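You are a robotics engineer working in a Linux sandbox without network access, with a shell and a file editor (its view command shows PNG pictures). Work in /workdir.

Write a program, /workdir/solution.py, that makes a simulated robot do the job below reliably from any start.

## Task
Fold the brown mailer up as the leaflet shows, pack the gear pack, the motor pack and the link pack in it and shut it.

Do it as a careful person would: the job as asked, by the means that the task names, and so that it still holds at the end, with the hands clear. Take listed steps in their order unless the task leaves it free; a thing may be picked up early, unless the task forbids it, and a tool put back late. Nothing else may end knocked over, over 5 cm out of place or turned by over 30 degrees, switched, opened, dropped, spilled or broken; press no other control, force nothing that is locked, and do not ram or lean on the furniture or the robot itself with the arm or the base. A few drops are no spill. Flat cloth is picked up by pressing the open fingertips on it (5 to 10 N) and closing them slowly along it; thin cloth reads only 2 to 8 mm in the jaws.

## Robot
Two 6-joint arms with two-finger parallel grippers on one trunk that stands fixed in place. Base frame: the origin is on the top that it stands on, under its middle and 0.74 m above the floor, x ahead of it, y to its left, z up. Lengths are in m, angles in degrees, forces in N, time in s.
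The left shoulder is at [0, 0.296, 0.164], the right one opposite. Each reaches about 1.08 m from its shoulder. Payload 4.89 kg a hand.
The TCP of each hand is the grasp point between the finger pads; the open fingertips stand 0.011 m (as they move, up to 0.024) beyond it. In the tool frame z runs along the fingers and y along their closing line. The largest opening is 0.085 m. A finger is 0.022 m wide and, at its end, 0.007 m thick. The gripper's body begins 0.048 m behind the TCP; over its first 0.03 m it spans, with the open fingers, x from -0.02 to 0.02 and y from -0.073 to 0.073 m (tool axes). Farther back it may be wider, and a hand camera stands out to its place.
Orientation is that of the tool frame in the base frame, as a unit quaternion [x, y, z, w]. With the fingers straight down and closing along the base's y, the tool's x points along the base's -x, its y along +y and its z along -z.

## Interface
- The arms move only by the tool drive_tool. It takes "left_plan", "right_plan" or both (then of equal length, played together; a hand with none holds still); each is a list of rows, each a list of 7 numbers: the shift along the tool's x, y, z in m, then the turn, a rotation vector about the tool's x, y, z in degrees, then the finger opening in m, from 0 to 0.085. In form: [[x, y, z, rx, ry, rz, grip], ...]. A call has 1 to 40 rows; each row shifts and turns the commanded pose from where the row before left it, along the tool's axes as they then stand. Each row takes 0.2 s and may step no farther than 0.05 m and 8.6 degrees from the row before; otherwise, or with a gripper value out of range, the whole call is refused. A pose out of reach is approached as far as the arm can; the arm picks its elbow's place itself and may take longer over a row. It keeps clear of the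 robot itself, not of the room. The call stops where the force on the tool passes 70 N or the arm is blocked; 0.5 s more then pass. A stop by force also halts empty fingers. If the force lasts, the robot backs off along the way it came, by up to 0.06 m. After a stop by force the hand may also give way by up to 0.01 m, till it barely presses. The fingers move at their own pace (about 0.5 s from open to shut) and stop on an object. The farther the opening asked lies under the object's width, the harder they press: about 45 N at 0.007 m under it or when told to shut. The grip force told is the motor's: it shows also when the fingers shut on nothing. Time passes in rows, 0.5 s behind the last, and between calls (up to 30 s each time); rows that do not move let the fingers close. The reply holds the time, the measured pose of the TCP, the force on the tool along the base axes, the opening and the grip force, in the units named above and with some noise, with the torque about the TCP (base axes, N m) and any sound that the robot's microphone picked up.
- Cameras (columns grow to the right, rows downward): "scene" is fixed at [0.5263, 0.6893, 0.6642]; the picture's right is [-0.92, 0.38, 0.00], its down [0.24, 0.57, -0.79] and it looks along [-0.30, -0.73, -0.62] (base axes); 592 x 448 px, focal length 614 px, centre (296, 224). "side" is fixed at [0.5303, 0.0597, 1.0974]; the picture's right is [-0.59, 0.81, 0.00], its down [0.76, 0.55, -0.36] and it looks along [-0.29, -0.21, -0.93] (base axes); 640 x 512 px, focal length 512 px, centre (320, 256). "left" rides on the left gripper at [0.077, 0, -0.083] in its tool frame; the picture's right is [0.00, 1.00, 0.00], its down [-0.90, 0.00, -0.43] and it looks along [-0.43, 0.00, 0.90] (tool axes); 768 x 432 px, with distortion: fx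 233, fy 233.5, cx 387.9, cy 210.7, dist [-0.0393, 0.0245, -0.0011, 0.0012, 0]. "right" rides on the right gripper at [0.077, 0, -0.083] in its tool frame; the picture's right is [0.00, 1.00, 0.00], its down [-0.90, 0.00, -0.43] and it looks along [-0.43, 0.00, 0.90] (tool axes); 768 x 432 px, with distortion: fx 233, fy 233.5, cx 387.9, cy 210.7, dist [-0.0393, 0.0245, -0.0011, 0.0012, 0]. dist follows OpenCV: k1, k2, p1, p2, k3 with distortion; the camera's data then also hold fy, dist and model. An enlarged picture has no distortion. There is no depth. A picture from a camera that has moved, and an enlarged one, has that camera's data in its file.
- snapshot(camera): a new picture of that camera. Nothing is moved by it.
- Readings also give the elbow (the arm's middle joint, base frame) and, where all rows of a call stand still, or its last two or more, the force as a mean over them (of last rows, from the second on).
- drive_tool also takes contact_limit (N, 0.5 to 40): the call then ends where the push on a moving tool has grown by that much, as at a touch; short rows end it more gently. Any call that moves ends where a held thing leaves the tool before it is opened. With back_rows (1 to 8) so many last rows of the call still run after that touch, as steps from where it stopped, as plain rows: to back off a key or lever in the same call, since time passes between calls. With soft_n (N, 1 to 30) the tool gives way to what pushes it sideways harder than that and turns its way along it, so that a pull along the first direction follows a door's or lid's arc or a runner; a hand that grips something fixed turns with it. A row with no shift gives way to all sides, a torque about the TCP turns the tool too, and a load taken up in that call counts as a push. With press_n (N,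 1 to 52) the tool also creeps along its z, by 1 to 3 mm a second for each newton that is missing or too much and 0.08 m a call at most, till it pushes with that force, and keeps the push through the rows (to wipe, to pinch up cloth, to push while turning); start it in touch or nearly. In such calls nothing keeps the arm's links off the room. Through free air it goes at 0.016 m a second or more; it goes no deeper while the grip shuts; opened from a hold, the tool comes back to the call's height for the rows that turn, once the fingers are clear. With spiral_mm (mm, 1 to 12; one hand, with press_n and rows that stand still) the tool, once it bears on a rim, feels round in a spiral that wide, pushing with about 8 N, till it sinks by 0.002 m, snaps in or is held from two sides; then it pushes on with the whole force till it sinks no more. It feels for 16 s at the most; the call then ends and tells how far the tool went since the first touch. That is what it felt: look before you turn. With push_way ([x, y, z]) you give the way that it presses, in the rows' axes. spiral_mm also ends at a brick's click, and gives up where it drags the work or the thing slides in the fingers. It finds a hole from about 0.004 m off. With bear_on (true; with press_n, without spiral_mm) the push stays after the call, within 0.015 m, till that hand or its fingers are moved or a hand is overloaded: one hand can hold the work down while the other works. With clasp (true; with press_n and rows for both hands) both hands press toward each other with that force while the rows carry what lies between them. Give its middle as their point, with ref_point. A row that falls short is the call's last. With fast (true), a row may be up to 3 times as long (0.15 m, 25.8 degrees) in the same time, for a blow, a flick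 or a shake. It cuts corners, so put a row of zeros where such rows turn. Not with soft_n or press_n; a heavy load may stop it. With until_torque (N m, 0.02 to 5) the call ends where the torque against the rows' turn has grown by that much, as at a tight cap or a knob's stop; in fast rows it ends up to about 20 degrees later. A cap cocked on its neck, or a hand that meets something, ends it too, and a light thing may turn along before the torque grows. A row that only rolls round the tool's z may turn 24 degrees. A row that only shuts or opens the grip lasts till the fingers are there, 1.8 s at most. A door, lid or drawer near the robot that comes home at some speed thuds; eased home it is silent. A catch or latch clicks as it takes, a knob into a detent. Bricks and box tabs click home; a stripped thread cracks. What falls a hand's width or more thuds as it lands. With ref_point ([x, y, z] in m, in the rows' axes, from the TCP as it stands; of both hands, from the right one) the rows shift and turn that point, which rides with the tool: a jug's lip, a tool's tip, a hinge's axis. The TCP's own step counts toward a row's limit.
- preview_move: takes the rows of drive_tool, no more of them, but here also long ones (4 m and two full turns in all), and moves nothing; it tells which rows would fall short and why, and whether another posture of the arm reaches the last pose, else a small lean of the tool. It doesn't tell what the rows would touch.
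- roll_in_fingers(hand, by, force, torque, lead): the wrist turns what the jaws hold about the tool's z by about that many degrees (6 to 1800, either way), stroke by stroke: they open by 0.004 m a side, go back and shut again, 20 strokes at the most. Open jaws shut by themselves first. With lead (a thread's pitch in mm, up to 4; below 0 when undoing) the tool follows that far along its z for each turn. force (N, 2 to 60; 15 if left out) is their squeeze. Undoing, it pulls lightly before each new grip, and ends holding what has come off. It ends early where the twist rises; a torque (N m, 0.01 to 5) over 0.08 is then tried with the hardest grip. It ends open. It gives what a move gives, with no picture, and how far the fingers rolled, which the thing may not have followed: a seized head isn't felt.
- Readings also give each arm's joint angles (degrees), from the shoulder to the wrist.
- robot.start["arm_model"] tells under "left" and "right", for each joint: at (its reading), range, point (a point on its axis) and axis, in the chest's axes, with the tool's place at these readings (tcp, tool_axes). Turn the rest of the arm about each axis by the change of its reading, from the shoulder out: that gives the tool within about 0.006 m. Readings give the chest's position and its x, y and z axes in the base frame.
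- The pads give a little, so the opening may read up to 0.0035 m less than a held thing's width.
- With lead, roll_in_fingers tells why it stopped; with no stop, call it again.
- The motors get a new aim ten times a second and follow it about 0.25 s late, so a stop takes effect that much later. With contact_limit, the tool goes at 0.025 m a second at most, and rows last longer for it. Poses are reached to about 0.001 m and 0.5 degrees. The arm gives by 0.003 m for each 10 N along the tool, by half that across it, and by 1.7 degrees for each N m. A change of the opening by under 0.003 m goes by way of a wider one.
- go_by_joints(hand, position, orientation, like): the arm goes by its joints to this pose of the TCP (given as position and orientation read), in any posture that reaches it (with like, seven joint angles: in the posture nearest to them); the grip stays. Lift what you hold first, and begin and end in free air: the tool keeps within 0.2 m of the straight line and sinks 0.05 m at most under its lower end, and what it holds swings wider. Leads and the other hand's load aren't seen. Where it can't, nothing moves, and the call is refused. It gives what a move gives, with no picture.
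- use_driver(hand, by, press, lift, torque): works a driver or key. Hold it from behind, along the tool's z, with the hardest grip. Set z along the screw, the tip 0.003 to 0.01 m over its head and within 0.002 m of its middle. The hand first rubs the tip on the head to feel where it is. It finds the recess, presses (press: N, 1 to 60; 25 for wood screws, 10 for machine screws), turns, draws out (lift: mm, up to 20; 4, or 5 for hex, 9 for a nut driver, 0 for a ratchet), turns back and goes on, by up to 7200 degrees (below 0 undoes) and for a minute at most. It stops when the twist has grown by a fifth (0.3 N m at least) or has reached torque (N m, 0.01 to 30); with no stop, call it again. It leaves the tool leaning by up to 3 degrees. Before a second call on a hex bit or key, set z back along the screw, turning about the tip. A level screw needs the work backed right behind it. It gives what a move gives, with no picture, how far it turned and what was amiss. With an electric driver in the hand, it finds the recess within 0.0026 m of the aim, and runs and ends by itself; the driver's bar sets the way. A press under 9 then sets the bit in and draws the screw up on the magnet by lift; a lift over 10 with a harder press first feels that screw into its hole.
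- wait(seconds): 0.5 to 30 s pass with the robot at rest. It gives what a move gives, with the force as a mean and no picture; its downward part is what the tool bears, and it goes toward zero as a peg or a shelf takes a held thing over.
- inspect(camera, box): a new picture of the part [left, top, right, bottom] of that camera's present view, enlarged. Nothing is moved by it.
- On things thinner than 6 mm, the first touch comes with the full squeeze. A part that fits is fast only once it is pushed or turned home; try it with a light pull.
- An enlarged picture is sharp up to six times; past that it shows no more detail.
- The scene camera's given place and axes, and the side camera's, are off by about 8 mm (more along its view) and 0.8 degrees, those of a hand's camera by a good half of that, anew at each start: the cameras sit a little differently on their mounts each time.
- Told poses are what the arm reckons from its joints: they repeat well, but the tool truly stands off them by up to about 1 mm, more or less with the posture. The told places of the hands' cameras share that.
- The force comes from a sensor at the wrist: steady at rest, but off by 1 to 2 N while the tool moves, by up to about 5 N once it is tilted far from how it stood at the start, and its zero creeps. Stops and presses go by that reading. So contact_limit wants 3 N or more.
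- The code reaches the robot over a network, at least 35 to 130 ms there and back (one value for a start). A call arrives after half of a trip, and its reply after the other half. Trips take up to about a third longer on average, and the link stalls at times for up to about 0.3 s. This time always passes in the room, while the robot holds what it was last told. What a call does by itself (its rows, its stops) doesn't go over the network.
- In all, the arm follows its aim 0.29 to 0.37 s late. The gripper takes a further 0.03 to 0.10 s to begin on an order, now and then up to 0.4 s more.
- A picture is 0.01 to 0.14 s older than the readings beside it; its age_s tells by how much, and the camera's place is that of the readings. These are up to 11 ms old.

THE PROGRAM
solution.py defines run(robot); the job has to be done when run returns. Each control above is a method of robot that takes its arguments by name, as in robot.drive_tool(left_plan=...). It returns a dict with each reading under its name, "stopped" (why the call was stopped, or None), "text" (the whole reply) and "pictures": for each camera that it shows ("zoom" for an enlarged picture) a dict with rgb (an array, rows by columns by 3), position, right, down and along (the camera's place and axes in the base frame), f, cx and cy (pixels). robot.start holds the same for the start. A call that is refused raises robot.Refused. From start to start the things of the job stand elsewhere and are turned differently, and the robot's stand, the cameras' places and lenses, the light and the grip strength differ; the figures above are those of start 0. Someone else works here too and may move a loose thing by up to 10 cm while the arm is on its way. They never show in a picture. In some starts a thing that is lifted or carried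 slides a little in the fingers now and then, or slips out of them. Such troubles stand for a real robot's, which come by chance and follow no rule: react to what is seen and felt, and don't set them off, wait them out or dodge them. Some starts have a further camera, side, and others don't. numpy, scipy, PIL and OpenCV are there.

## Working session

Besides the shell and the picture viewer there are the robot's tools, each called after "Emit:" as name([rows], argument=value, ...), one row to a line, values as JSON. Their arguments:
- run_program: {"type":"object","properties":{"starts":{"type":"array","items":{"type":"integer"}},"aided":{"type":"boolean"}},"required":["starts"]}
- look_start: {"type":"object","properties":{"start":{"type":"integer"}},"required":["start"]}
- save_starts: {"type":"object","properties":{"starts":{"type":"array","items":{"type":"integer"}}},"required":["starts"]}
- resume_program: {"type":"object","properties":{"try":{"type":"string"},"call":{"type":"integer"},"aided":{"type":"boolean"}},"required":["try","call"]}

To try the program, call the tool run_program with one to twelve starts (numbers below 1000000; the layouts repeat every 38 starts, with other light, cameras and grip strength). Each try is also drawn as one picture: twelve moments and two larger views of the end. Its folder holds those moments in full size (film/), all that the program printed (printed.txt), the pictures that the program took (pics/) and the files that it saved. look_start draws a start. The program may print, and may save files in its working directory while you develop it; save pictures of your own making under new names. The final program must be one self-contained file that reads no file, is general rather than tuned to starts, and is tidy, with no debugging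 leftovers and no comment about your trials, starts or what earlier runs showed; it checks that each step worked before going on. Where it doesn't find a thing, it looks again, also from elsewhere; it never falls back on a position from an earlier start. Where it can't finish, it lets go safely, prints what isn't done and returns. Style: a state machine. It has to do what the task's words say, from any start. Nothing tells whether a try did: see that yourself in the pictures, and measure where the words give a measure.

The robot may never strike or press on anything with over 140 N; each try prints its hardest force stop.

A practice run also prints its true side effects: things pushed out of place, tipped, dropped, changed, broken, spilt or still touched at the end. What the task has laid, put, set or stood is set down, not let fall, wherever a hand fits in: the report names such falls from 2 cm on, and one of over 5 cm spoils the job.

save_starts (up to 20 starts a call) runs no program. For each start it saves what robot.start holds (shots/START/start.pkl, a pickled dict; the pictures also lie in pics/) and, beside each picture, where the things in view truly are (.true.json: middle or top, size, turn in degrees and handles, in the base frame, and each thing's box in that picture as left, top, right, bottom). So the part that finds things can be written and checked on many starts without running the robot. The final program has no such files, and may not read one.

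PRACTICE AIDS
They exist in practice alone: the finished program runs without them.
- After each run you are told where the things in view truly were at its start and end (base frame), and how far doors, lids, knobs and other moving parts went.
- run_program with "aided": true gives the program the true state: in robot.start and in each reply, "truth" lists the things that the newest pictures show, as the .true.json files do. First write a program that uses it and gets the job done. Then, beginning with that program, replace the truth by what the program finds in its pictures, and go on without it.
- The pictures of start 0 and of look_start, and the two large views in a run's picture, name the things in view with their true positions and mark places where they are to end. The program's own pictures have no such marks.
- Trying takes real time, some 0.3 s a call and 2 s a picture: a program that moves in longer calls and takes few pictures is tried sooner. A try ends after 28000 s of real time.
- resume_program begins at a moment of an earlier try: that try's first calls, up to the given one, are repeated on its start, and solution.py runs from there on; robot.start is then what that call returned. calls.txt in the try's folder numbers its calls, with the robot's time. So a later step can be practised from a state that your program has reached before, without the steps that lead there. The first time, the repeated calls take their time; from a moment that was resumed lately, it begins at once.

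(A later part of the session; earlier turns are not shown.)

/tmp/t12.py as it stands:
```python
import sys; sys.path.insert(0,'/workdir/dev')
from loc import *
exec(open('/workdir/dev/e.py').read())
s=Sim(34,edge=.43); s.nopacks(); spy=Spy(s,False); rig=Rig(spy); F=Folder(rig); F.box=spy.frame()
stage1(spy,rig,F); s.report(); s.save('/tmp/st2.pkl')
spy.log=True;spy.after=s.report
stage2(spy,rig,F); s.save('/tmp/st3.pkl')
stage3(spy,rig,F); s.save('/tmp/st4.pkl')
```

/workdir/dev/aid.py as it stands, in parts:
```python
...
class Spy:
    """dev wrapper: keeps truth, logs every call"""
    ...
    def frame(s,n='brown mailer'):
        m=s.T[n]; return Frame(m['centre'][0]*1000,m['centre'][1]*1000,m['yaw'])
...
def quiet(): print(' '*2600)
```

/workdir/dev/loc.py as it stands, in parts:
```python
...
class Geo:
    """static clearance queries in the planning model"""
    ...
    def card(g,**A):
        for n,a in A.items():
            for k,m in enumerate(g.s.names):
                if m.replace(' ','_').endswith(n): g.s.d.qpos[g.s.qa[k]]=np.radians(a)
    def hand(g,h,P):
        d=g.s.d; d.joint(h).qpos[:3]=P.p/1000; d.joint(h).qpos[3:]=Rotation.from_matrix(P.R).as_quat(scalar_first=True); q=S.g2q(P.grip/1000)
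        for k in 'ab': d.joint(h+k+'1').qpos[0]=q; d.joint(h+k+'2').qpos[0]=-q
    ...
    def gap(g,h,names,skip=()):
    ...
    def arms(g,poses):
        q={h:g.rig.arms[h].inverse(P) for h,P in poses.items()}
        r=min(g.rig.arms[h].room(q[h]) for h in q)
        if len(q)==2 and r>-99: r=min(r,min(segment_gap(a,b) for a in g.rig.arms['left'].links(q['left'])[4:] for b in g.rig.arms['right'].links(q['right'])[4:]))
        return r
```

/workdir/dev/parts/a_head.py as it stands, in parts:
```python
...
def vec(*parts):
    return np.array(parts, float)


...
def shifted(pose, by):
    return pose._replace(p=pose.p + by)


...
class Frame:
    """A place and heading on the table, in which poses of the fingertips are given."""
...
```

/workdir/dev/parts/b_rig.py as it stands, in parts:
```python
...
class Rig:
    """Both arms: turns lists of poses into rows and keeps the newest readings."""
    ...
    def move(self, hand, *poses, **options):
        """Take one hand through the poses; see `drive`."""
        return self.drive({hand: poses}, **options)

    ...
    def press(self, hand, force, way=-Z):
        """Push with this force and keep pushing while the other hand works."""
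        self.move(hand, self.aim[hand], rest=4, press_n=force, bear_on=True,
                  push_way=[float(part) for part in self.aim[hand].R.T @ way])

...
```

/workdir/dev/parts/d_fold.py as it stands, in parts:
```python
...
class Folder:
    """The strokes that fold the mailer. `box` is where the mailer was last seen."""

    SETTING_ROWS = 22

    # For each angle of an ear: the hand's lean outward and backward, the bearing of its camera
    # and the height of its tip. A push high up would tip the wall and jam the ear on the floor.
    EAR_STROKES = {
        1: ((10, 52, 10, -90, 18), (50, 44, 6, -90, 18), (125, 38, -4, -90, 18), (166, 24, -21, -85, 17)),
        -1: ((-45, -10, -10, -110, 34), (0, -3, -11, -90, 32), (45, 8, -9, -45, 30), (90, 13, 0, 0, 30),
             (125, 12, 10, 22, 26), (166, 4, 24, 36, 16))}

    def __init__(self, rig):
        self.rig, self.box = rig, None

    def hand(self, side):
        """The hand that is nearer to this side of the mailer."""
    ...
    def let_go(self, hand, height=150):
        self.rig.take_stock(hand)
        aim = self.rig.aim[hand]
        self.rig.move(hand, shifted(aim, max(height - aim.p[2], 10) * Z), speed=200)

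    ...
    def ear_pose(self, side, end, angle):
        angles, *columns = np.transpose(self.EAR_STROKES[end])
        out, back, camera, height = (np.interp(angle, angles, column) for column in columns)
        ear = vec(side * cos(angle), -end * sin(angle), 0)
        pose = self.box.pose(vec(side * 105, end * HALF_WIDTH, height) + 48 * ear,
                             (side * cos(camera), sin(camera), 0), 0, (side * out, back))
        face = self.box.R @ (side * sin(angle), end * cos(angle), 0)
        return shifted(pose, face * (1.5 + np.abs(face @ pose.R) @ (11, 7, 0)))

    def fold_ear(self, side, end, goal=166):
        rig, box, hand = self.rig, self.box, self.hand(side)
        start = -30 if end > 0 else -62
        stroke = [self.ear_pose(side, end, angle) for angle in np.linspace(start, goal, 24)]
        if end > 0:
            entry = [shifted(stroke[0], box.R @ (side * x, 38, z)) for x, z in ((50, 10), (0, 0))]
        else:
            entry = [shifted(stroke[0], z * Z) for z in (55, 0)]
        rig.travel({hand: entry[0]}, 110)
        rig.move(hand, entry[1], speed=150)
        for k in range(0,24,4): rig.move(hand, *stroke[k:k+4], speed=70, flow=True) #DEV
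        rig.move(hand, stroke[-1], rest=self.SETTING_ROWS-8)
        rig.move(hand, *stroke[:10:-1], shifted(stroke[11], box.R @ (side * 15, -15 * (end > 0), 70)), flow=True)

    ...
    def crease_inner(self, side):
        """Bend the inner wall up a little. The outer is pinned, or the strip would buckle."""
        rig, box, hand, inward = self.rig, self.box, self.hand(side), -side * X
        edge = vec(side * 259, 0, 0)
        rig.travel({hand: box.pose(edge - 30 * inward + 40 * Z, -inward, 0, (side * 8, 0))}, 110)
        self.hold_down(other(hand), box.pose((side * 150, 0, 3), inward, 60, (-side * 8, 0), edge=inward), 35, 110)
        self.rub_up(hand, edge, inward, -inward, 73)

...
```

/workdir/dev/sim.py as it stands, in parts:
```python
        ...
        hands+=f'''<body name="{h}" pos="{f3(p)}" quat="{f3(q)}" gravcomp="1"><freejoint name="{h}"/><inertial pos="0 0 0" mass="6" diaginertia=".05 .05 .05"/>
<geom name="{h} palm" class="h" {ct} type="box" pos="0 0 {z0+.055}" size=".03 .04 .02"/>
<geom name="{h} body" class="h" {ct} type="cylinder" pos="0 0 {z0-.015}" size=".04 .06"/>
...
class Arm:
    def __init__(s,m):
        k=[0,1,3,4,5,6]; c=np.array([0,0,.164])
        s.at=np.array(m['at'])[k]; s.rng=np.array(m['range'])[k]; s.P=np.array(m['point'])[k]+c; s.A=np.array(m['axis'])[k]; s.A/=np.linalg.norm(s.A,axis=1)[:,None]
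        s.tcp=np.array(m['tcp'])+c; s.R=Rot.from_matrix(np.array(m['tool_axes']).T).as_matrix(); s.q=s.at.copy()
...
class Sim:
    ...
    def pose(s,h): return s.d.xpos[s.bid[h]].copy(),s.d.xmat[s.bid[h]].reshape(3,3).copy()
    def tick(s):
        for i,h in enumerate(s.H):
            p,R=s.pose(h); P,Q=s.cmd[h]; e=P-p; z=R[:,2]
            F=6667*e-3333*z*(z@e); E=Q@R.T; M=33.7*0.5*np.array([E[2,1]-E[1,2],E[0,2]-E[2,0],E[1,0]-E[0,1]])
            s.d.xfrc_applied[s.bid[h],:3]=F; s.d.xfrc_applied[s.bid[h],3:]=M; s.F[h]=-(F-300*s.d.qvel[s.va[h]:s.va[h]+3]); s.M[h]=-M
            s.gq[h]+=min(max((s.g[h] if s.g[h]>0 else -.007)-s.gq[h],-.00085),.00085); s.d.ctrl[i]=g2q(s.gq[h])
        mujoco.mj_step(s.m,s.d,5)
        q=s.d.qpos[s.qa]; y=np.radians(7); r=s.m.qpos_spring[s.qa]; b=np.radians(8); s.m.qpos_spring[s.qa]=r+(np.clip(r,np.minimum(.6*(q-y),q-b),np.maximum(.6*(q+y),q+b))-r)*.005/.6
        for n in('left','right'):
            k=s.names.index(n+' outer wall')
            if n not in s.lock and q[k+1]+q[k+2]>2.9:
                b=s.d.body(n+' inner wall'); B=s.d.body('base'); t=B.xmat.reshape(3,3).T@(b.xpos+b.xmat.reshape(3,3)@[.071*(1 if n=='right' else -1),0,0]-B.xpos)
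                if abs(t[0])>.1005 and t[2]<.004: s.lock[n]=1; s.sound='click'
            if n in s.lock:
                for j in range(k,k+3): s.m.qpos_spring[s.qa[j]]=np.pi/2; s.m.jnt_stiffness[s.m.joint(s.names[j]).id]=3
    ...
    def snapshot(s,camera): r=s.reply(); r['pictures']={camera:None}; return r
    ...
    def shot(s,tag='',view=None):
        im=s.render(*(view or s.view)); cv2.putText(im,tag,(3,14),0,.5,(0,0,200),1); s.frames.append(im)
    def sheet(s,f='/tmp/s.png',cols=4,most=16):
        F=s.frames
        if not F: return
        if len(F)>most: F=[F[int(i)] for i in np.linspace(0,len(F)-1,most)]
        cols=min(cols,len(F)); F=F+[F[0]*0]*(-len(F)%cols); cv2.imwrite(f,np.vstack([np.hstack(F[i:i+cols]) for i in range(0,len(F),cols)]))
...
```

View /tmp/s.png

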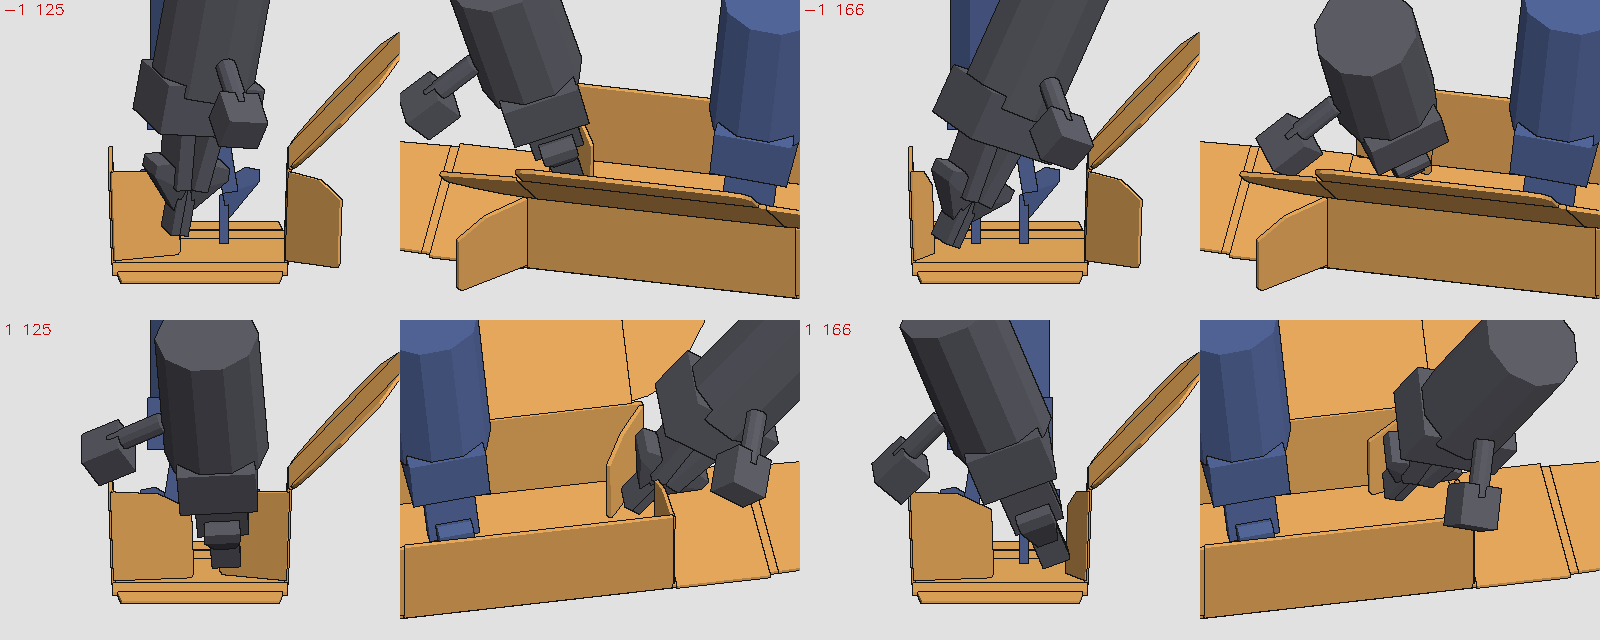

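```bash
cd /workdir && python3 - <<'EOF'
p='dev/parts/d_fold.py'; s=open(p).read()
i=s.index("        1: ((10, 52"); j=s.index("\n\n    def __init__")
s=s[:i]+'''        1: ((10, 52, 10, -90, 18), (50, 44, 6, -90, 17), (110, 39, -2, -90, 15), (152, 28, -16, -80, 12)),
        -1: ((-45, -11, -11, -115, 22), (0, -3, -15, -90, 17), (45, 10, -11, -45, 16), (90, 15, 0, 0, 16),
             (125, 13, 11, 24, 14), (152, 8, 20, 36, 11))}'''+s[j:]
s=s.replace("goal=166","goal=152").replace("+ 48 * ear","+ 50 * ear")
open(p,'w').write(s)
EOF
sed -i 's/size=".03 .04 .02"/size=".021 .04 .02"/' dev/sim.py
python3 /tmp/t12.py > /tmp/o.txt 2>&1; sed -n '2,/crease_inner/p' /tmp/o.txt | sed 's/[a-z]* pad.|base [0-9.]*,*//g' | grep -v 'pk [0-9. ]*$' | grep -v '| *$' | cut -c1-200 | awk '/^ *pk/{if ($0 !~ /link|cam|foll|palm|body|WARN/) next}1' ; grep -o 'WARN.*' /tmp/o.txt
```

```text
34 70s let_go L(-48.0,-38.1,91.7) F(-0,-0,0) w60   | brown(309,0,2,-90,0) gear (-300,0,8,108,0) motor(-300,200,8,-139,0) link (-300,400,8,-103,0) FW=95 BW=93 L=-50 LFE=-50 LBE=-50 RFE=-50 RBE=-50
37 76s hold_down L(-55.3,0.0,3.8) F(1,0,28) w30   | brown(309,0,1,-90,0)
40 80s fold_ear R(138.9,-105.8,20.8) F(-0,-0,0) w0   | RFE=-35
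41 81s fold_ear R(155.7,-76.0,17.0) F(0,-0,0) w0   | FW=97 RFE=1
42 83s fold_ear R(151.2,-43.6,16.3) F(1,-1,0) w0   | FW=92 RFE=39
43 84s fold_ear R(128.1,-20.4,16.1) F(1,-0,0) w0   | FW=92 RFE=77
44 85s fold_ear R(96.4,-15.6,14.8) F(2,1,0) w0   | RFE=114
45 86s fold_ear R(67.8,-30.7,11.3) F(1,2,1) w0   | FW=93 RFE=152
46 90s fold_ear R(68.0,-30.4,11.1) F(1,2,0) w0   | brown(309,0,1,-91,0) FW=90 RFE=151
47 94s fold_ear R(166.5,-42.9,86.1) F(0,-0,0) w0   | FW=92 RFE=93
50 98s fold_ear R(153.3,85.6,17.9) F(-0,0,-0) w0   | BW=96 RBE=-8
51 99s fold_ear R(155.9,61.4,18.0) F(2,6,1) w0   | brown(308,0,2,-91,0) BW=98 RBE=17
52 100s fold_ear R(141.9,35.5,17.1) F(1,1,1) w0   | brown(307,0,1,-92,0) BW=92 RFE=92 RBE=54
53 102s fold_ear R(113.8,20.9,16.1) F(2,0,1) w0   | RBE=88
54 102s fold_ear R(90.6,21.0,14.7) F(2,-1,1) w0   | RBE=122
55 104s fold_ear R(67.3,34.6,12.4) F(1,-2,1) w0   | RBE=155
56 107s fold_ear R(67.4,34.2,12.2) F(1,-2,0) w0   | brown(308,0,1,-92,0) BW=88 RBE=154
57 109s fold_ear R(157.2,20.0,86.8) F(0,0,0) w0   | BW=91 RFE=83 RBE=89
        pk 28.2 9.5   right pada|right back ear 2.5, right linka|right front ear 0.4  
58 110s let_go L(-54.6,0.7,86.7) F(-0,-0,0) w30   | brown(308,0,2,-92,0)
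61 115s hold_down R(55.0,0.0,34.0) F(-0,-0,-0) w30   | RFE=84
63 118s hold_down R(55.3,-0.0,3.8) F(-1,0,28) w30   | brown(308,0,1,-92,0)
66 122s fold_ear L(-138.9,-105.8,20.8) F(0,-0,0) w0   | LFE=-34
67 123s fold_ear L(-155.7,-76.1,17.0) F(-0,-0,0) w0   | LFE=2
68 125s fold_ear L(-151.2,-43.6,16.2) F(-0,-0,0) w0   | LFE=40
69 126s fold_ear L(-128.0,-20.4,16.1) F(-1,-0,0) w0   | LFE=77
70 127s fold_ear L(-96.3,-15.6,14.8) F(-2,1,0) w0   | LFE=114 RFE=86
71 128s fold_ear L(-67.7,-30.7,11.3) F(-1,2,1) w0   | LFE=152
72 132s fold_ear L(-67.9,-30.4,11.1) F(-1,2,0) w0   | brown(308,0,1,-91,0) FW=90 LFE=151
73 136s fold_ear L(-166.5,-42.9,86.1) F(-0,-0,0) w0   | FW=91 LFE=91
74 138s fold_ear L(-191.6,141.9,28.0) F(0,-0,-0) w0   | LFE=90
76 140s fold_ear L(-153.3,85.7,18.0) F(0,0,-0) w0   | brown(307,0,1,-91,0) LBE=-7
77 141s fold_ear L(-156.0,57.6,17.7) F(-0,1,0) w0   | LBE=24
78 142s fold_ear L(-142.1,31.6,16.9) F(-1,0,0) w0   | LFE=90 LBE=56
79 144s fold_ear L(-113.9,17.5,16.0) F(-1,0,1) w0   | LBE=88
80 144s fold_ear L(-90.7,18.1,14.7) F(-2,-1,1) w0   | LFE=94 LBE=120
        pk 6.3 28.1   left padb|left back ear 2.3, left linkb|left front ear 1.2  
81 146s fold_ear L(-67.7,31.9,12.4) F(-1,-2,1) w0   | LFE=92 LBE=152
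        pk 6.7 28.1   left linkb|left front ear 1.2, left padb|left back ear 2.3  
82 149s fold_ear L(-67.7,31.7,12.2) F(-1,-1,0) w0   | brown(308,0,1,-91,0) BW=88 LFE=90 LBE=151
83 151s fold_ear L(-157.3,16.0,86.8) F(-0,0,0) w0   | BW=91 LFE=84 LBE=87
        pk 9.5 28.2   left padb|left back ear 2.0, left linka|left front ear 6.3, left linkb|left front ear 0.9  
84 152s let_go R(54.8,-0.0,86.7) F(0,-0,0) w30   | brown(308,0,2,-91,0)
WARN {'right w2-table': -20}
WARN {'Lw3-Rw3': 20}
WARN {'Lw3-Rw3': 20}
WARN {'right w2-upper': 21}
WARN {'right cam-sh': 18}
WARN {'right cam-sh': 20}
```

```bash
cd /workdir && python3 - <<'EOF'
p='dev/parts/d_fold.py'; s=open(p).read()
i=s.index("    # For each angle of an ear"); j=s.index("\n\n    def __init__")
s=s[:i]+'''    # For each angle of an ear: the hand's lean outward and backward, the bearing of its camera, and
    # its tip's height and distance from the crease. A push high up would tip the ear's wall.
    EAR_STROKES = {
        1: ((10, 52, 10, -90, 17, 50), (50, 44, 6, -90, 16, 48), (90, 40, 3, -90, 15, 43),
            (125, 36, -3, -90, 14, 45), (152, 28, -16, -80, 12, 50)),
        -1: ((-45, -11, -11, -115, 22, 50), (0, -3, -15, -90, 17, 50), (45, 10, -11, -45, 16, 50),
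             (90, 15, 0, 0, 16, 50), (125, 13, 11, 24, 14, 50), (152, 8, 20, 36, 11, 50))}'''+s[j:]
s=s.replace("out, back, camera, height = (","out, back, camera, height, radius = (").replace("+ 50 * ear","+ radius * ear")
s=s.replace("edge = vec(side * 259, 0, 0)","edge = vec(side * 259, 10, 0)").replace("edge - 30 * inward + 40 * Z, -inward, 0, (side * 8, 0))","edge - 15 * inward + 40 * Z, -inward)").replace("inward, 60, (-side * 8, 0), edge=inward), 35","inward, 60, (-side * 11, 0), edge=inward), 35")
open(p,'w').write(s)
EOF
sed -i 's/310+57/325+57/' dev/e.py; sed -i 's/y=np.radians(7)/y=np.radians(9)/' dev/sim.py
python3 /tmp/t12.py > /tmp/o.txt 2>&1; sed -n '2,/crease_inner/p' /tmp/o.txt | sed 's/[a-z]* pad.|base [0-9.]*,*//g' | grep -E 'link.\||cam|foll|palm|body|WARN' ; grep -o 'WARN.*' /tmp/o.txt; tail -3 /tmp/o.txt; dev/build dev/e.py
```

```text
WARN {'right w2-table': -20}
        pk 2.9 28.2 right pada|base 7.2, right padb|base 7.1, left pada|left outer wall 9.5, left padb|left inner wall 8.4  
142 250s let_go L(-102.0,-0.0,126.1) F(-0,-0,0) w26   | LFE=89 LBE=87 LOW=48 LWT=25 LIW=73
        pk 10.4 28.2 right pada|base 7.1, right padb|base 7.1, left padb|left inner wall 2.1, left pada|left outer wall 3.1  
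648 solution.py
```

Emit:
run_program(starts=[19,34,32], aided=true)

```text
start 19: the program ran to its end; ended at 299 s after 155 calls; force stops 0; side effects: order right inner is still touched; picture: runs/014_start19/film.png
truly, at the start (base frame, m): brown mailer middle [0.294, 0.0, 0.002], turned 101.0 degrees; gear pack middle [0.261, -0.406, 0.008], turned 73.0 degrees; brown mailer inside top [0.29, -0.001, 0.003], turned 101.0 degrees; motor pack middle [0.108, 0.204, 0.009], turned 45.0 degrees; link pack middle [0.272, 0.443, 0.008], turned 160.0 degrees; brown mailer left front ear middle [0.42, -0.113, 0.002], turned to -0.0 degrees (shut 90.0, open 0.0); brown mailer front wall middle [0.395, 0.02, 0.002], turned to 0.0 degrees (shut 90.0, open 0.0); brown mailer right front ear middle [0.368, 0.152, 0.002], turned to -0.0 degrees (shut 90.0, open 0.0); brown mailer left outer wall middle [0.322, -0.143, 0.002], turned to 0.0 degrees (shut 90.0, open 0.0); brown mailer left wall top middle [0.33, -0.182, 0.002], turned to 0.0 degrees (shut 90.0, open 0.0); brown mailer left inner wall middle [0.338, -0.22, 0.002], turned to 0.0 degrees (shut 90.0, open 0.0); brown mailer right inner wall middle [0.251, 0.22, 0.002], turned to 0.0 degrees (shut 90.0, open 0.0); brown mailer right wall top middle [0.258, 0.181, 0.002], turned to 0.0 degrees (shut 90.0, open 0.0); brown mailer right outer wall middle [0.266, 0.142, 0.002], turned to -0.0 degrees (shut 90.0, open 0.0)
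truly, at the end (base frame, m): brown mailer middle [0.311, -0.072, 0.002], turned -87.0 degrees; gear pack middle [0.261, -0.406, 0.008], turned 73.0 degrees; brown mailer inside top [0.315, -0.072, 0.003], turned -87.0 degrees; motor pack middle [0.108, 0.204, 0.009], turned 45.0 degrees; link pack middle [0.272, 0.443, 0.008], turned 160.0 degrees; brown mailer right inner wall middle [0.32, -0.246, 0.08], turned to 44.7 degrees (shut 90.0, open 0.0); brown mailer left inner wall middle [0.304, 0.056, 0.085], turned to 64.5 degrees (shut 90.0, open 0.0); brown mailer right wall top middle [0.32, -0.245, 0.042], turned to 16.6 degrees (shut 90.0, open 0.0); brown mailer left wall top middle [0.302, 0.084, 0.061], turned to 29.9 degrees (shut 90.0, open 0.0); brown mailer right front ear middle [0.277, -0.181, 0.039], turned to 85.6 degrees (shut 90.0, open 0.0); brown mailer right outer wall middle [0.318, -0.212, 0.02], turned to 30.8 degrees (shut 90.0, open 0.0); brown mailer right back ear middle [0.359, -0.177, 0.041], turned to 84.9 degrees (shut 90.0, open 0.0); brown mailer left lid wing middle [0.437, 0.059, 0.111], turned to 0.1 degrees (shut 90.0, open 0.0); brown mailer left back ear middle [0.348, 0.038, 0.041], turned to 84.0 degrees (shut 90.0, open 0.0); brown mailer left outer wall middle [0.304, 0.06, 0.029], turned to 49.6 degrees (shut 90.0, open 0.0); brown mailer left front ear middle [0.266, 0.033, 0.039], turned to 85.6 degrees (shut 90.0, open 0.0)
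truly, parts that move: brown mailer left front ear turns from 90 (shut) to 0 (open) degrees: -0 at the start, -75.9 to 150.6 on the way, 85.6 at the end; brown mailer front wall turns from 90 (shut) to 0 (open) degrees: 0 at the start, 0 to 160.7 on the way, 85.6 at the end; brown mailer right front ear turns from 90 (shut) to 0 (open) degrees: -0 at the start, -75.9 to 150.4 on the way, 85.6 at the end; brown mailer left outer wall turns from 90 (shut) to 0 (open) degrees: 0 at the start, -0.1 to 90.8 on the way, 49.6 at the end; brown mailer left wall top turns from 90 (shut) to 0 (open) degrees: 0 at the start, 0 to 58.2 on the way, 29.9 at the end; brown mailer left inner wall turns from 90 (shut) to 0 (open) degrees: 0 at the start, -0.4 to 121.7 on the way, 64.5 at the end; brown mailer right inner wall turns from 90 (shut) to 0 (open) degrees: 0 at the start, -0.5 to 117.2 on the way, 44.7 at the end; brown mailer right wall top turns from 90 (shut) to 0 (open) degrees: 0 at the start, 0 to 55.9 on the way, 16.6 at the end

start 34: the program ran to its end; ended at 302 s after 149 calls; force stops 1, the hardest at 70 N; side effects: order is still touched; order left side is still touched; order left inner is still touched; picture: runs/014_start34/film.png
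truly, at the start (base frame, m): brown mailer middle [0.26, -0.001, 0.002], turned 99.0 degrees; gear pack middle [0.228, -0.367, 0.008], turned 108.0 degrees; brown mailer inside top [0.256, -0.002, 0.003], turned 99.0 degrees; motor pack middle [0.28, 0.397, 0.009], turned -139.0 degrees; link pack middle [0.035, 0.277, 0.008], turned -103.0 degrees; brown mailer left front ear middle [0.382, -0.118, 0.002], turned to -0.0 degrees (shut 90.0, open 0.0); brown mailer front wall middle [0.361, 0.016, 0.002], turned to 0.0 degrees (shut 90.0, open 0.0); brown mailer left outer wall middle [0.283, -0.144, 0.002], turned to 0.0 degrees (shut 90.0, open 0.0); brown mailer left wall top middle [0.289, -0.183, 0.002], turned to 0.0 degrees (shut 90.0, open 0.0); brown mailer left inner wall middle [0.296, -0.222, 0.002], turned to 0.0 degrees (shut 90.0, open 0.0); brown mailer right front ear middle [0.338, 0.149, 0.002], turned to -0.0 degrees (shut 90.0, open 0.0)
truly, at the end (base frame, m): brown mailer middle [0.329, 0.007, 0.002], turned -89.0 degrees; gear pack middle [0.228, -0.367, 0.008], turned 108.0 degrees; brown mailer inside top [0.333, 0.007, 0.003], turned -89.0 degrees; motor pack middle [0.28, 0.397, 0.009], turned -139.0 degrees; link pack middle [0.035, 0.277, 0.008], turned -103.0 degrees; brown mailer left inner wall middle [0.328, 0.087, 0.055], turned to 106.0 degrees (shut 90.0, open 0.0); brown mailer left wall top middle [0.328, 0.115, 0.078], turned to 29.1 degrees (shut 90.0, open 0.0); brown mailer left outer wall middle [0.328, 0.116, 0.038], turned to 89.2 degrees (shut 90.0, open 0.0); brown mailer left front ear middle [0.288, 0.112, 0.039], turned to 89.5 degrees (shut 90.0, open 0.0); brown mailer left back ear middle [0.372, 0.113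, 0.043], turned to 89.4 degrees (shut 90.0, open 0.0); brown mailer right front ear middle [0.29, -0.101, 0.039], turned to 84.9 degrees (shut 90.0, open 0.0); brown mailer right back ear middle [0.375, -0.1, 0.043], turned to 84.0 degrees (shut 90.0, open 0.0); brown mailer right outer wall middle [0.33, -0.125, 0.029], turned to 48.6 degrees (shut 90.0, open 0.0); brown mailer front wall middle [0.259, 0.006, 0.038], turned to 84.6 degrees (shut 90.0, open 0.0); brown mailer back wall middle [0.403, 0.008, 0.037], turned to 77.2 degrees (shut 90.0, open 0.0); brown mailer right wall top middle [0.33, -0.15, 0.06], turned to 24.1 degrees (shut 90.0, open 0.0)
truly, parts that move: brown mailer left front ear turns from 90 (shut) to 0 (open) degrees: -0 at the start, -75.6 to 150.6 on the way, 89.5 at the end; brown mailer front wall turns from 90 (shut) to 0 (open) degrees: 0 at the start, 0 to 160.6 on the way, 84.6 at the end; brown mailer left outer wall turns from 90 (shut) to 0 (open) degrees: 0 at the start, -0.1 to 91.6 on the way, 89.2 at the end; brown mailer left wall top turns from 90 (shut) to 0 (open) degrees: 0 at the start, 0 to 53 on the way, 29.1 at the end; brown mailer left inner wall turns from 90 (shut) to 0 (open) degrees: 0 at the start, -0.2 to 106 on the way, 106 at the end; brown mailer right front ear turns from 90 (shut) to 0 (open) degrees: -0 at the start, -75.6 to 149.4 on the way, 84.9 at the end; brown mailer right outer wall turns from 90 (shut) to 0 (open) degrees: -0 at the start, -0.1 to 91.2 on the way, 48.6 at the end; brown mailer right wall top turns from 90 (shut) to 0 (open) degrees: 0 at the start, 0 to 49.7 on the way, 24.1 at the end

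start 32: the program ran to its end; ended at 314 s after 160 calls; force stops 0; side effects: none; picture: runs/014_start32/film.png
truly, at the start (base frame, m): brown mailer middle [0.31, 0.023, 0.002], turned 84.0 degrees; gear pack middle [0.245, -0.377, 0.008], turned -107.0 degrees; brown mailer inside top [0.306, 0.024, 0.003], turned 84.0 degrees; motor pack middle [0.26, 0.385, 0.009], turned -122.0 degrees; link pack middle [0.156, 0.295, 0.008], turned 139.0 degrees; brown mailer left front ear middle [0.398, -0.121, 0.002], turned to -0.0 degrees (shut 90.0, open 0.0); brown mailer front wall middle [0.413, 0.013, 0.002], turned to 0.0 degrees (shut 90.0, open 0.0); brown mailer right inner wall middle [0.332, 0.246, 0.002], turned to 0.0 degrees (shut 90.0, open 0.0); brown mailer right wall top middle [0.329, 0.207, 0.002], turned to 0.0 degrees (shut 90.0, open 0.0); brown mailer right front ear middle [0.425, 0.148, 0.002], turned to -0.0 degrees (shut 90.0, open 0.0); brown mailer left outer wall middle [0.296, -0.121, 0.002], turned to 0.0 degrees (shut 90.0, open 0.0); brown mailer left wall top middle [0.292, -0.161, 0.002], turned to 0.0 degrees (shut 90.0, open 0.0); brown mailer left inner wall middle [0.288, -0.2, 0.002], turned to 0.0 degrees (shut 90.0, open 0.0); brown mailer right outer wall middle [0.325, 0.167, 0.002], turned to -0.0 degrees (shut 90.0, open 0.0)
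truly, at the end (base frame, m): brown mailer middle [0.327, -0.012, 0.002], turned -89.0 degrees; gear pack middle [0.245, -0.377, 0.008], turned -107.0 degrees; brown mailer inside top [0.331, -0.012, 0.003], turned -89.0 degrees; motor pack middle [0.26, 0.385, 0.009], turned -122.0 degrees; link pack middle [0.156, 0.295, 0.008], turned 139.0 degrees; brown mailer left inner wall middle [0.325, 0.129, 0.094], turned to 51.3 degrees (shut 90.0, open 0.0); brown mailer right inner wall middle [0.329, -0.175, 0.089], turned to 45.6 degrees (shut 90.0, open 0.0); brown mailer right wall top middle [0.329, -0.179, 0.051], turned to 14.7 degrees (shut 90.0, open 0.0); brown mailer left wall top middle [0.325, 0.145, 0.06], turned to 18.5 degrees (shut 90.0, open 0.0); brown mailer left back ear middle [0.378, 0.097, 0.046], turned to 83.6 degrees (shut 90.0, open 0.0); brown mailer left front ear middle [0.273, 0.095, 0.046], turned to 83.8 degrees (shut 90.0, open 0.0); brown mailer left outer wall middle [0.325, 0.12, 0.029], turned to 48.9 degrees (shut 90.0, open 0.0); brown mailer right outer wall middle [0.329, -0.149, 0.025], turned to 39.3 degrees (shut 90.0, open 0.0); brown mailer right front ear middle [0.276, -0.121, 0.046], turned to 84.7 degrees (shut 90.0, open 0.0); brown mailer right back ear middle [0.381, -0.119, 0.046], turned to 84.7 degrees (shut 90.0, open 0.0); brown mailer left lid wing middle [0.481, 0.114, 0.092], turned to 0.2 degrees (shut 90.0, open 0.0)
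truly, parts that move: brown mailer left front ear turns from 90 (shut) to 0 (open) degrees: -0 at the start, -2 to 147.4 on the way, 83.8 at the end; brown mailer front wall turns from 90 (shut) to 0 (open) degrees: 0 at the start, 0 to 135.4 on the way, 66.9 at the end; brown mailer right inner wall turns from 90 (shut) to 0 (open) degrees: 0 at the start, -0.5 to 98.7 on the way, 45.6 at the end; brown mailer right wall top turns from 90 (shut) to 0 (open) degrees: 0 at the start, -0.1 to 44.9 on the way, 14.7 at the end; brown mailer right front ear turns from 90 (shut) to 0 (open) degrees: -0 at the start, -2 to 149 on the way, 84.7 at the end; brown mailer left outer wall turns from 90 (shut) to 0 (open) degrees: 0 at the start, -0.1 to 99.7 on the way, 48.9 at the end; brown mailer left wall top turns from 90 (shut) to 0 (open) degrees: 0 at the start, -0.1 to 41.9 on the way, 18.5 at the end; brown mailer left inner wall turns from 90 (shut) to 0 (open) degrees: 0 at the start, -0.4 to 88.6 on the way, 51.3 at the end
```

```bash
cd /workdir && W=170 dev/p 3 | grep -v '| *$' | sed 's/stopped in row.*left the tool.*|/LEFT|/' | awk '/==/{n++} n==1 || /==|TROUBLE|roll_side|crease_wall|rub_up/'
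```

```text
== /workdir/runs/014_start19/
1 2s stage1 L(120.4,-160.0,149.4) F(0,0,0) w0   | brown(294,0,2,101,0) gear (261,-406,8,73,0) motor(108,204,9,45,0) link (272,443,8,160,0)
10 18s rub_up L(45.5,-121.1,58.4) F(1,-7,4) w0   | FW=52
11 20s rub_up L(45.0,-170.3,14.6) F(0,-0,1) w0   | FW=23
12 22s raise_front L(45.1,-111.6,34.8) F(-0,-3,-1) w0   | FW=49
13 30s crease_wall L(44.1,-25.7,19.0) F(2,-6,15) w0   | LFE=-76 FW=161 RFE=-76
14 32s crease_wall L(45.2,-93.7,47.2) F(-0,1,1) w0   | LFE=-41 FW=92 RFE=-41
21 44s slide R(78.5,-66.3,46.8) F(-0,-0,0) w3   | brown(295,0,2,101,0) FW=90
22 49s slide R(77.7,-66.5,47.5) F(-0,-0,-0) w3   | brown(325,0,2,-90,0)
28 58s raise_back R(112.0,314.4,33.1) F(-1,-1,-0) w0   | brown(326,0,2,-90,0)
30 65s raise_back R(34.4,88.3,49.4) F(-2,6,-1) w0   | BW=70
31 72s crease_wall R(34.1,19.4,19.3) F(1,11,27) w0   | RBE=-78 BW=161 LBE=-78 L=-83
32 74s crease_wall R(34.1,86.0,49.9) F(-1,1,1) w0   | RBE=-42 BW=83 LBE=-42 L=-45 TF=-1
42 91s fold_ear R(138.4,-104.6,20.5) F(1,0,-0) w0   | RFE=-34
43 92s fold_ear R(154.9,-74.8,17.0) F(1,-0,1) w0   | RFE=4
44 94s fold_ear R(149.8,-42.6,16.0) F(1,-1,0) w0   | RFE=42
45 96s fold_ear R(127.5,-20.0,15.6) F(1,-1,0) w0   | RFE=78
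46 97s fold_ear R(95.2,-15.7,15.0) F(2,-0,0) w0   | FW=89 RFE=115
47 98s fold_ear R(66.7,-30.6,11.2) F(1,1,0) w0   | FW=88 RFE=150
49 106s fold_ear R(165.7,-43.4,85.9) F(0,0,-1) w0   | FW=87 RFE=86
52 111s fold_ear R(152.9,85.8,16.7) F(-1,-0,-0) w0   | RBE=-5
53 112s fold_ear R(154.6,57.8,16.5) F(-1,-0,-1) w0   | RBE=26
54 114s fold_ear R(139.3,33.3,15.7) F(-0,-0,-0) w0   | RBE=57
55 115s fold_ear R(112.6,23.7,15.6) F(0,-1,-0) w0   | RBE=88
56 116s fold_ear R(92.4,22.7,14.1) F(1,-1,-1) w0   | RBE=117
57 117s fold_ear R(66.6,32.2,12.8) F(0,-2,-0) w0   | RBE=149
59 124s fold_ear R(155.2,19.3,85.9) F(-1,-1,-1) w0   | RBE=85
69 139s fold_ear L(-137.8,-105.7,20.9) F(0,0,0) w0   | LFE=-34
70 140s fold_ear L(-155.2,-75.5,17.0) F(0,-0,0) w0   | LFE=4
71 142s fold_ear L(-150.2,-43.4,17.1) F(-1,-1,0) w0   | LFE=41
72 143s fold_ear L(-127.3,-20.9,16.1) F(-1,0,1) w0   | brown(327,0,2,-90,0) LFE=78 FW=89
73 145s fold_ear L(-95.6,-17.1,14.8) F(-1,-0,0) w0   | LFE=114
74 146s fold_ear L(-67.1,-32.3,10.9) F(-1,0,1) w0   | LFE=151 FW=88
76 154s fold_ear L(-165.4,-44.4,86.5) F(0,0,0) w0   | LFE=86
79 159s fold_ear L(-153.2,83.4,17.1) F(1,2,-0) w0   | LBE=-3
80 160s fold_ear L(-155.2,56.4,17.0) F(1,2,0) w0   | LBE=27
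81 162s fold_ear L(-140.7,32.0,15.8) F(-0,1,0) w0   | LBE=56
82 163s fold_ear L(-113.2,22.1,15.7) F(-1,2,-0) w0   | LBE=87
83 164s fold_ear L(-93.1,20.8,14.0) F(-1,1,0) w0   | LBE=116
84 165s fold_ear L(-67.1,30.9,12.0) F(-1,1,0) w0   | BW=78 LBE=148
86 171s fold_ear L(-155.1,16.8,86.0) F(1,1,-0) w0   | LBE=84
92 181s hold_down R(-160.8,0.7,4.7) F(5,-4,34) w63   | LWT=1
97 190s rub_up L(-239.7,9.7,58.3) F(-4,1,2) w0   | LWT=14 LIW=42
98 192s rub_up L(-290.0,9.3,13.8) F(-0,0,1) w0   | LWT=1 LIW=17
104 203s raise_side L(-208.0,-1.1,32.9) F(-2,1,-0) w0   | LOW=14 LWT=9 LIW=32
105 208s raise_side L(-89.5,-1.3,96.4) F(-1,0,3) w0   | LFE=91 FW=87 LOW=90 LWT=16 LIW=41 LBE=91
106 211s raise_side L(-212.7,-1.0,64.7) F(0,1,0) w0   | LFE=86 LOW=46 LWT=4 LIW=21 LBE=84
115 225s hold_down L(160.9,-0.4,3.9) F(-5,-4,35) w62   | RWT=1
122 236s rub_up R(239.1,10.2,59.4) F(5,1,3) w0   | RIW=43 RWT=14
123 238s rub_up R(289.8,10.6,13.3) F(0,0,0) w0   | RIW=17 RWT=1
129 249s raise_side R(208.2,0.5,32.1) F(1,-1,-0) w0   | RIW=33 RWT=9 ROW=14
130 254s raise_side R(89.1,0.9,95.1) F(1,0,3) w0   | RFE=93 RIW=42 RWT=19 ROW=90 RBE=92
131 257s raise_side R(212.3,0.5,64.6) F(-1,-1,0) w0   | RFE=86 RIW=21 RWT=7 ROW=46 RBE=85
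133 262s roll_side R(87.3,0.9,64.2) F(1,-1,2) w53   | FW=86 RFE=97 RIW=41 RWT=56 ROW=91 RBE=97
134 264s roll_side R(89.4,2.1,39.8) F(0,1,15) w41   | RFE=91 RIW=103 RWT=36 RBE=92
135 266s roll_side R(96.4,1.3,37.3) F(-14,0,11) w28   | brown(328,-3,2,-90,0) RFE=90 LOW=46 RIW=114 RWT=39 ROW=90 RBE=90 BW=79
136 268s roll_side R(99.3,1.5,35.3) F(-5,2,8) w20   | brown(328,-4,2,-90,0) RIW=117 RWT=47 BW=80
137 270s roll_side R(96.7,0.7,32.6) F(-2,1,4) w26   | RIW=112
138 271s let_go R(99.3,0.2,125.5) F(0,0,0) w26   | brown(328,-3,2,-90,0) RFE=86 RIW=66 RWT=26 ROW=50 RBE=85
147 287s roll_side L(-87.0,-0.3,62.5) F(-0,0,3) w52   | LFE=98 LOW=91 LWT=58 LIW=40 LBE=95
148 288s roll_side L(-89.8,0.0,34.2) F(-0,0,4) w40   | LFE=90 LWT=57 LIW=86 LBE=93
149 291s roll_side L(-102.6,0.3,31.3) F(6,-0,2) w16   | LOW=90 LWT=56 LIW=116 BW=82 LBE=90
150 292s roll_side L(-105.7,0.1,31.3) F(-1,-1,4) w9   | LWT=58 LIW=122 BW=82
151 294s roll_side L(-101.7,-0.1,31.4) F(1,1,1) w26   | LWT=52 LIW=111
152 295s let_go L(-102.7,-0.5,126.1) F(0,0,0) w26   | LFE=86 LWT=30 LIW=65 LBE=84
155 298s away R(159.7,-11.4,109.7) F(0,0,0) w0   | brown(311,-72,2,-87,0) LOW=50 RIW=45 RWT=17 ROW=31
== /workdir/runs/014_start32/
10 18s rub_up L(44.3,-118.6,57.4) F(-1,-1,-0) w0   | brown(310,24,2,84,0) FW=9
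13 30s crease_wall L(41.2,-43.5,35.1) F(5,-24,53) w0   | LFE=-2 FW=135 RFE=-2
14 32s crease_wall L(40.0,-101.0,46.0) F(0,-0,-0) w0   | FW=78
31 74s crease_wall R(35.4,18.2,20.1) F(2,11,26) w0   | brown(327,0,2,-90,0) RBE=-77 BW=161 LBE=-77 L=-84
32 76s crease_wall R(35.3,85.6,52.0) F(0,3,-0) w0   | RBE=-42 BW=83 LBE=-42 L=-46 TF=-1
99 197s rub_up L(-239.1,9.2,57.6) F(-2,-0,0) w0   | LWT=15 LIW=42
100 199s rub_up L(-290.1,9.0,13.3) F(0,-0,0) w0   | LWT=1 LIW=17
122 240s rub_up R(239.3,9.7,59.0) F(5,1,4) w0   | RIW=42 RWT=14
123 242s rub_up R(290.1,9.8,14.1) F(0,0,1) w0   | RIW=17 RWT=1
133 265s roll_side R(86.3,-0.1,66.6) F(1,-0,10) w54   | FW=74 RIW=42 RWT=45 RFE=120 ROW=97 RBE=121 BW=74
134 266s roll_side R(88.9,1.3,42.8) F(1,0,21) w53   | FW=71 RIW=85 RWT=13 RFE=102 ROW=94 RBE=108 BW=72
135 269s roll_side R(95.8,1.3,46.2) F(2,-1,5) w48 LEFT| RWT=16 RFE=89 ROW=87 RBE=9
136 270s roll_side R(97.3,1.3,45.7) F(4,-1,7) w46 LEFT| RIW=87 RWT=15 RBE=93
137 271s roll_side R(97.6,1.5,43.7) F(-10,-6,30) w44   | RIW=96 RWT=8 ROW=88 RBE=93
138 277s roll_side R(97.9,1.9,37.7) F(-16,-2,15) w44   | brown(328,-1,2,-90,0) FW=72 RIW=99 RWT=13 RBE=90 BW=73
139 278s roll_side R(97.9,1.9,37.7) F(-5,-1,18) w44   | RIW=98 RWT=14
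151 297s roll_side L(-86.2,0.2,67.0) F(-1,-1,8) w55   | LFE=127 FW=71 LOW=100 LWT=42 LIW=39 BW=71 LBE=128
152 299s roll_side L(-86.7,1.4,44.3) F(1,-2,24) w49   | LFE=115 FW=68 LOW=98 LWT=10 LIW=82 BW=68 LBE=117
153 301s roll_side L(-96.8,1.2,47.4) F(12,-4,32) w50   | LFE=99 FW=66 LOW=91 LWT=9 LIW=87 BW=66 LBE=101
154 307s roll_side L(-97.7,0.5,47.3) F(11,-3,31) w49   | brown(329,-1,2,-90,0) LFE=97 LIW=88 BW=67 LBE=99
155 308s roll_side L(-95.3,0.4,46.4) F(10,-2,29) w49   | LFE=100 FW=67 LOW=92 LWT=8 LBE=102
== /workdir/runs/014_start34/
10 18s rub_up L(45.0,-118.3,57.0) F(0,-1,1) w0   | FW=19
13 30s crease_wall L(44.4,-26.1,18.9) F(3,-8,14) w0   | LFE=-76 FW=161 RFE=-76
14 32s crease_wall L(45.0,-94.1,46.8) F(-0,0,2) w0   | LFE=-41 FW=92 RFE=-41
31 74s crease_wall R(36.2,19.3,19.1) F(3,11,28) w0   | RBE=-78 BW=161 LBE=-78 L=-84
32 76s crease_wall R(35.8,84.9,49.9) F(-0,-1,0) w0   | brown(326,0,2,-89,0) RBE=-42 BW=82 LBE=-42 L=-46 TF=-1
97 196s rub_up L(-239.5,9.2,58.3) F(-5,1,3) w0   | LWT=14 LIW=42
98 198s rub_up L(-290.3,10.3,13.9) F(0,0,0) w0   | LWT=1 LIW=17
120 240s rub_up R(239.7,10.8,59.3) F(5,-0,2) w0   | RWT=14 RIW=42
121 242s rub_up R(289.7,9.7,13.8) F(1,0,-1) w0   | RWT=1 RIW=17
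131 266s roll_side R(86.4,2.9,64.2) F(4,-0,3) w55   | brown(327,1,2,-90,0) FW=85 RFE=104 ROW=91 RWT=50 RIW=46 RBE=98
132 267s roll_side R(88.8,3.3,39.7) F(2,0,10) w58   | RFE=89 ROW=89 RWT=31 RIW=92 RBE=89
133 270s roll_side R(101.5,3.4,36.3) F(-5,-1,5) w52   | ROW=87 RWT=35 RIW=79
134 276s roll_side R(101.4,3.3,36.3) F(-4,1,5) w50   | brown(327,0,2,-90,0) RBE=88
135 277s roll_side R(98.9,3.3,36.7) F(-2,-0,8) w46   | BW=76
147 298s roll_side L(-87.2,-0.2,64.7) F(-2,2,3) w54   | LFE=107 FW=85 LOW=92 LWT=53 LIW=42 LBE=99
148 300s roll_side L(-88.1,-0.1,41.3) F(4,-1,14) w56   | LFE=90 LOW=89 LWT=29 LIW=103 LBE=89
149 302s roll_side L(-89.6,0.2,39.9) F(-4,0,0) w54 stopped in row 7 (right hand): the force on the tool passed its limit at 70 N (the reading  | brown(329,7,2,-89,0) LIW=
TROUBLE stopped in row 7 (right hand): the force on the tool passed its limit at 70 N (the readings are from after the stop); the commanded pose is now the measured one
```

```bash
cd /workdir
cp dev/e.py dev/e_full.py
cat > dev/e2.py <<'EOF'

def run(robot):
    spy=Spy(robot); rig=Rig(spy); F=Folder(rig); F.box=box=spy.frame()
    rig.aim['left']=rig.aim['left']._replace(grip=4)
    try:
        F.let_go('right',110)
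        def B(z,x=101.5): 
            P=box.pose((-x,44,z),-Y,0,(48,14)); 
            low=P.R@(np.sign(-P.R[2,:])*(11,7,0))
            return shifted(P,-low*(0,1,1))
        rig.move('right',B(110,40),turn=100,speed=200,fast=True)
        rig.move('right',B(90))
        rig.move('right',B(72),contact_limit=5,speed=10)
        for f in(15,30,48):
            rig.press('right',f); print(rig.reading['text'][:150].split('t:')[0])
        rig.move('left',rig.aim['left']._replace(grip=11),rest=3)
        rig.press('right',48)
        rig.move('left',rig.aim['left']._replace(grip=4),rest=3)
        print([ (k,v) for k,v in rig.reading.items() if not k.startswith(('left','right','chest','truth','text','pict'))])
        F.let_go('right',100); rig.move('right',B(110,40))
        rig.move('left',shifted(rig.aim['left']._replace(grip=26),box.R@(3,0,0)),rest=3)
        F.let_go('left')
        spy.snapshot(camera='left'); spy.snapshot(camera='right')
    except Trouble as e: print('TROUBLE',e)
    quiet()
EOF
cat > /tmp/t14.py <<'EOF'
import sys; sys.path.insert(0,'/workdir/dev')
from loc import *
box=Frame(328,-3,-90); G=Geo(box)
G.card(front_wall=86,back_wall=82,lid=-45,ear=90,left_outer_wall=90,left_wall_top=58,left_inner_wall=122,right_outer_wall=50,right_wall_top=26,right_inner_wall=66)
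A=box.pose((-105,0,31),-Y,9); B=box.pose((-97,44,86),-Y,0,(48,14))
G.hand('left',A);G.hand('right',B); print(G.arms({'left':A,'right':B}),G.gap('right',['lid','right inner wall','left lid wing']))
G.s.shot('',(0,5,500,400,1100,(0,0,.1)));G.s.shot('',(-90,20,500,400,1100,(0,0,.1)));G.s.shot('',(180,50,500,400,1100,(0,0,.1))); G.s.sheet()
EOF
python3 /tmp/t14.py; dev/build dev/e2.py; sed -n '149,152p' runs/014_start19/calls.txt | cut -c1-150
```

```text
13.66196600485415 (18.4, 'follb|lid')
635 solution.py
149 290.6 s drive_tool
150 292.1 s drive_tool
151 293.6 s drive_tool
152 294.9 s drive_tool
```

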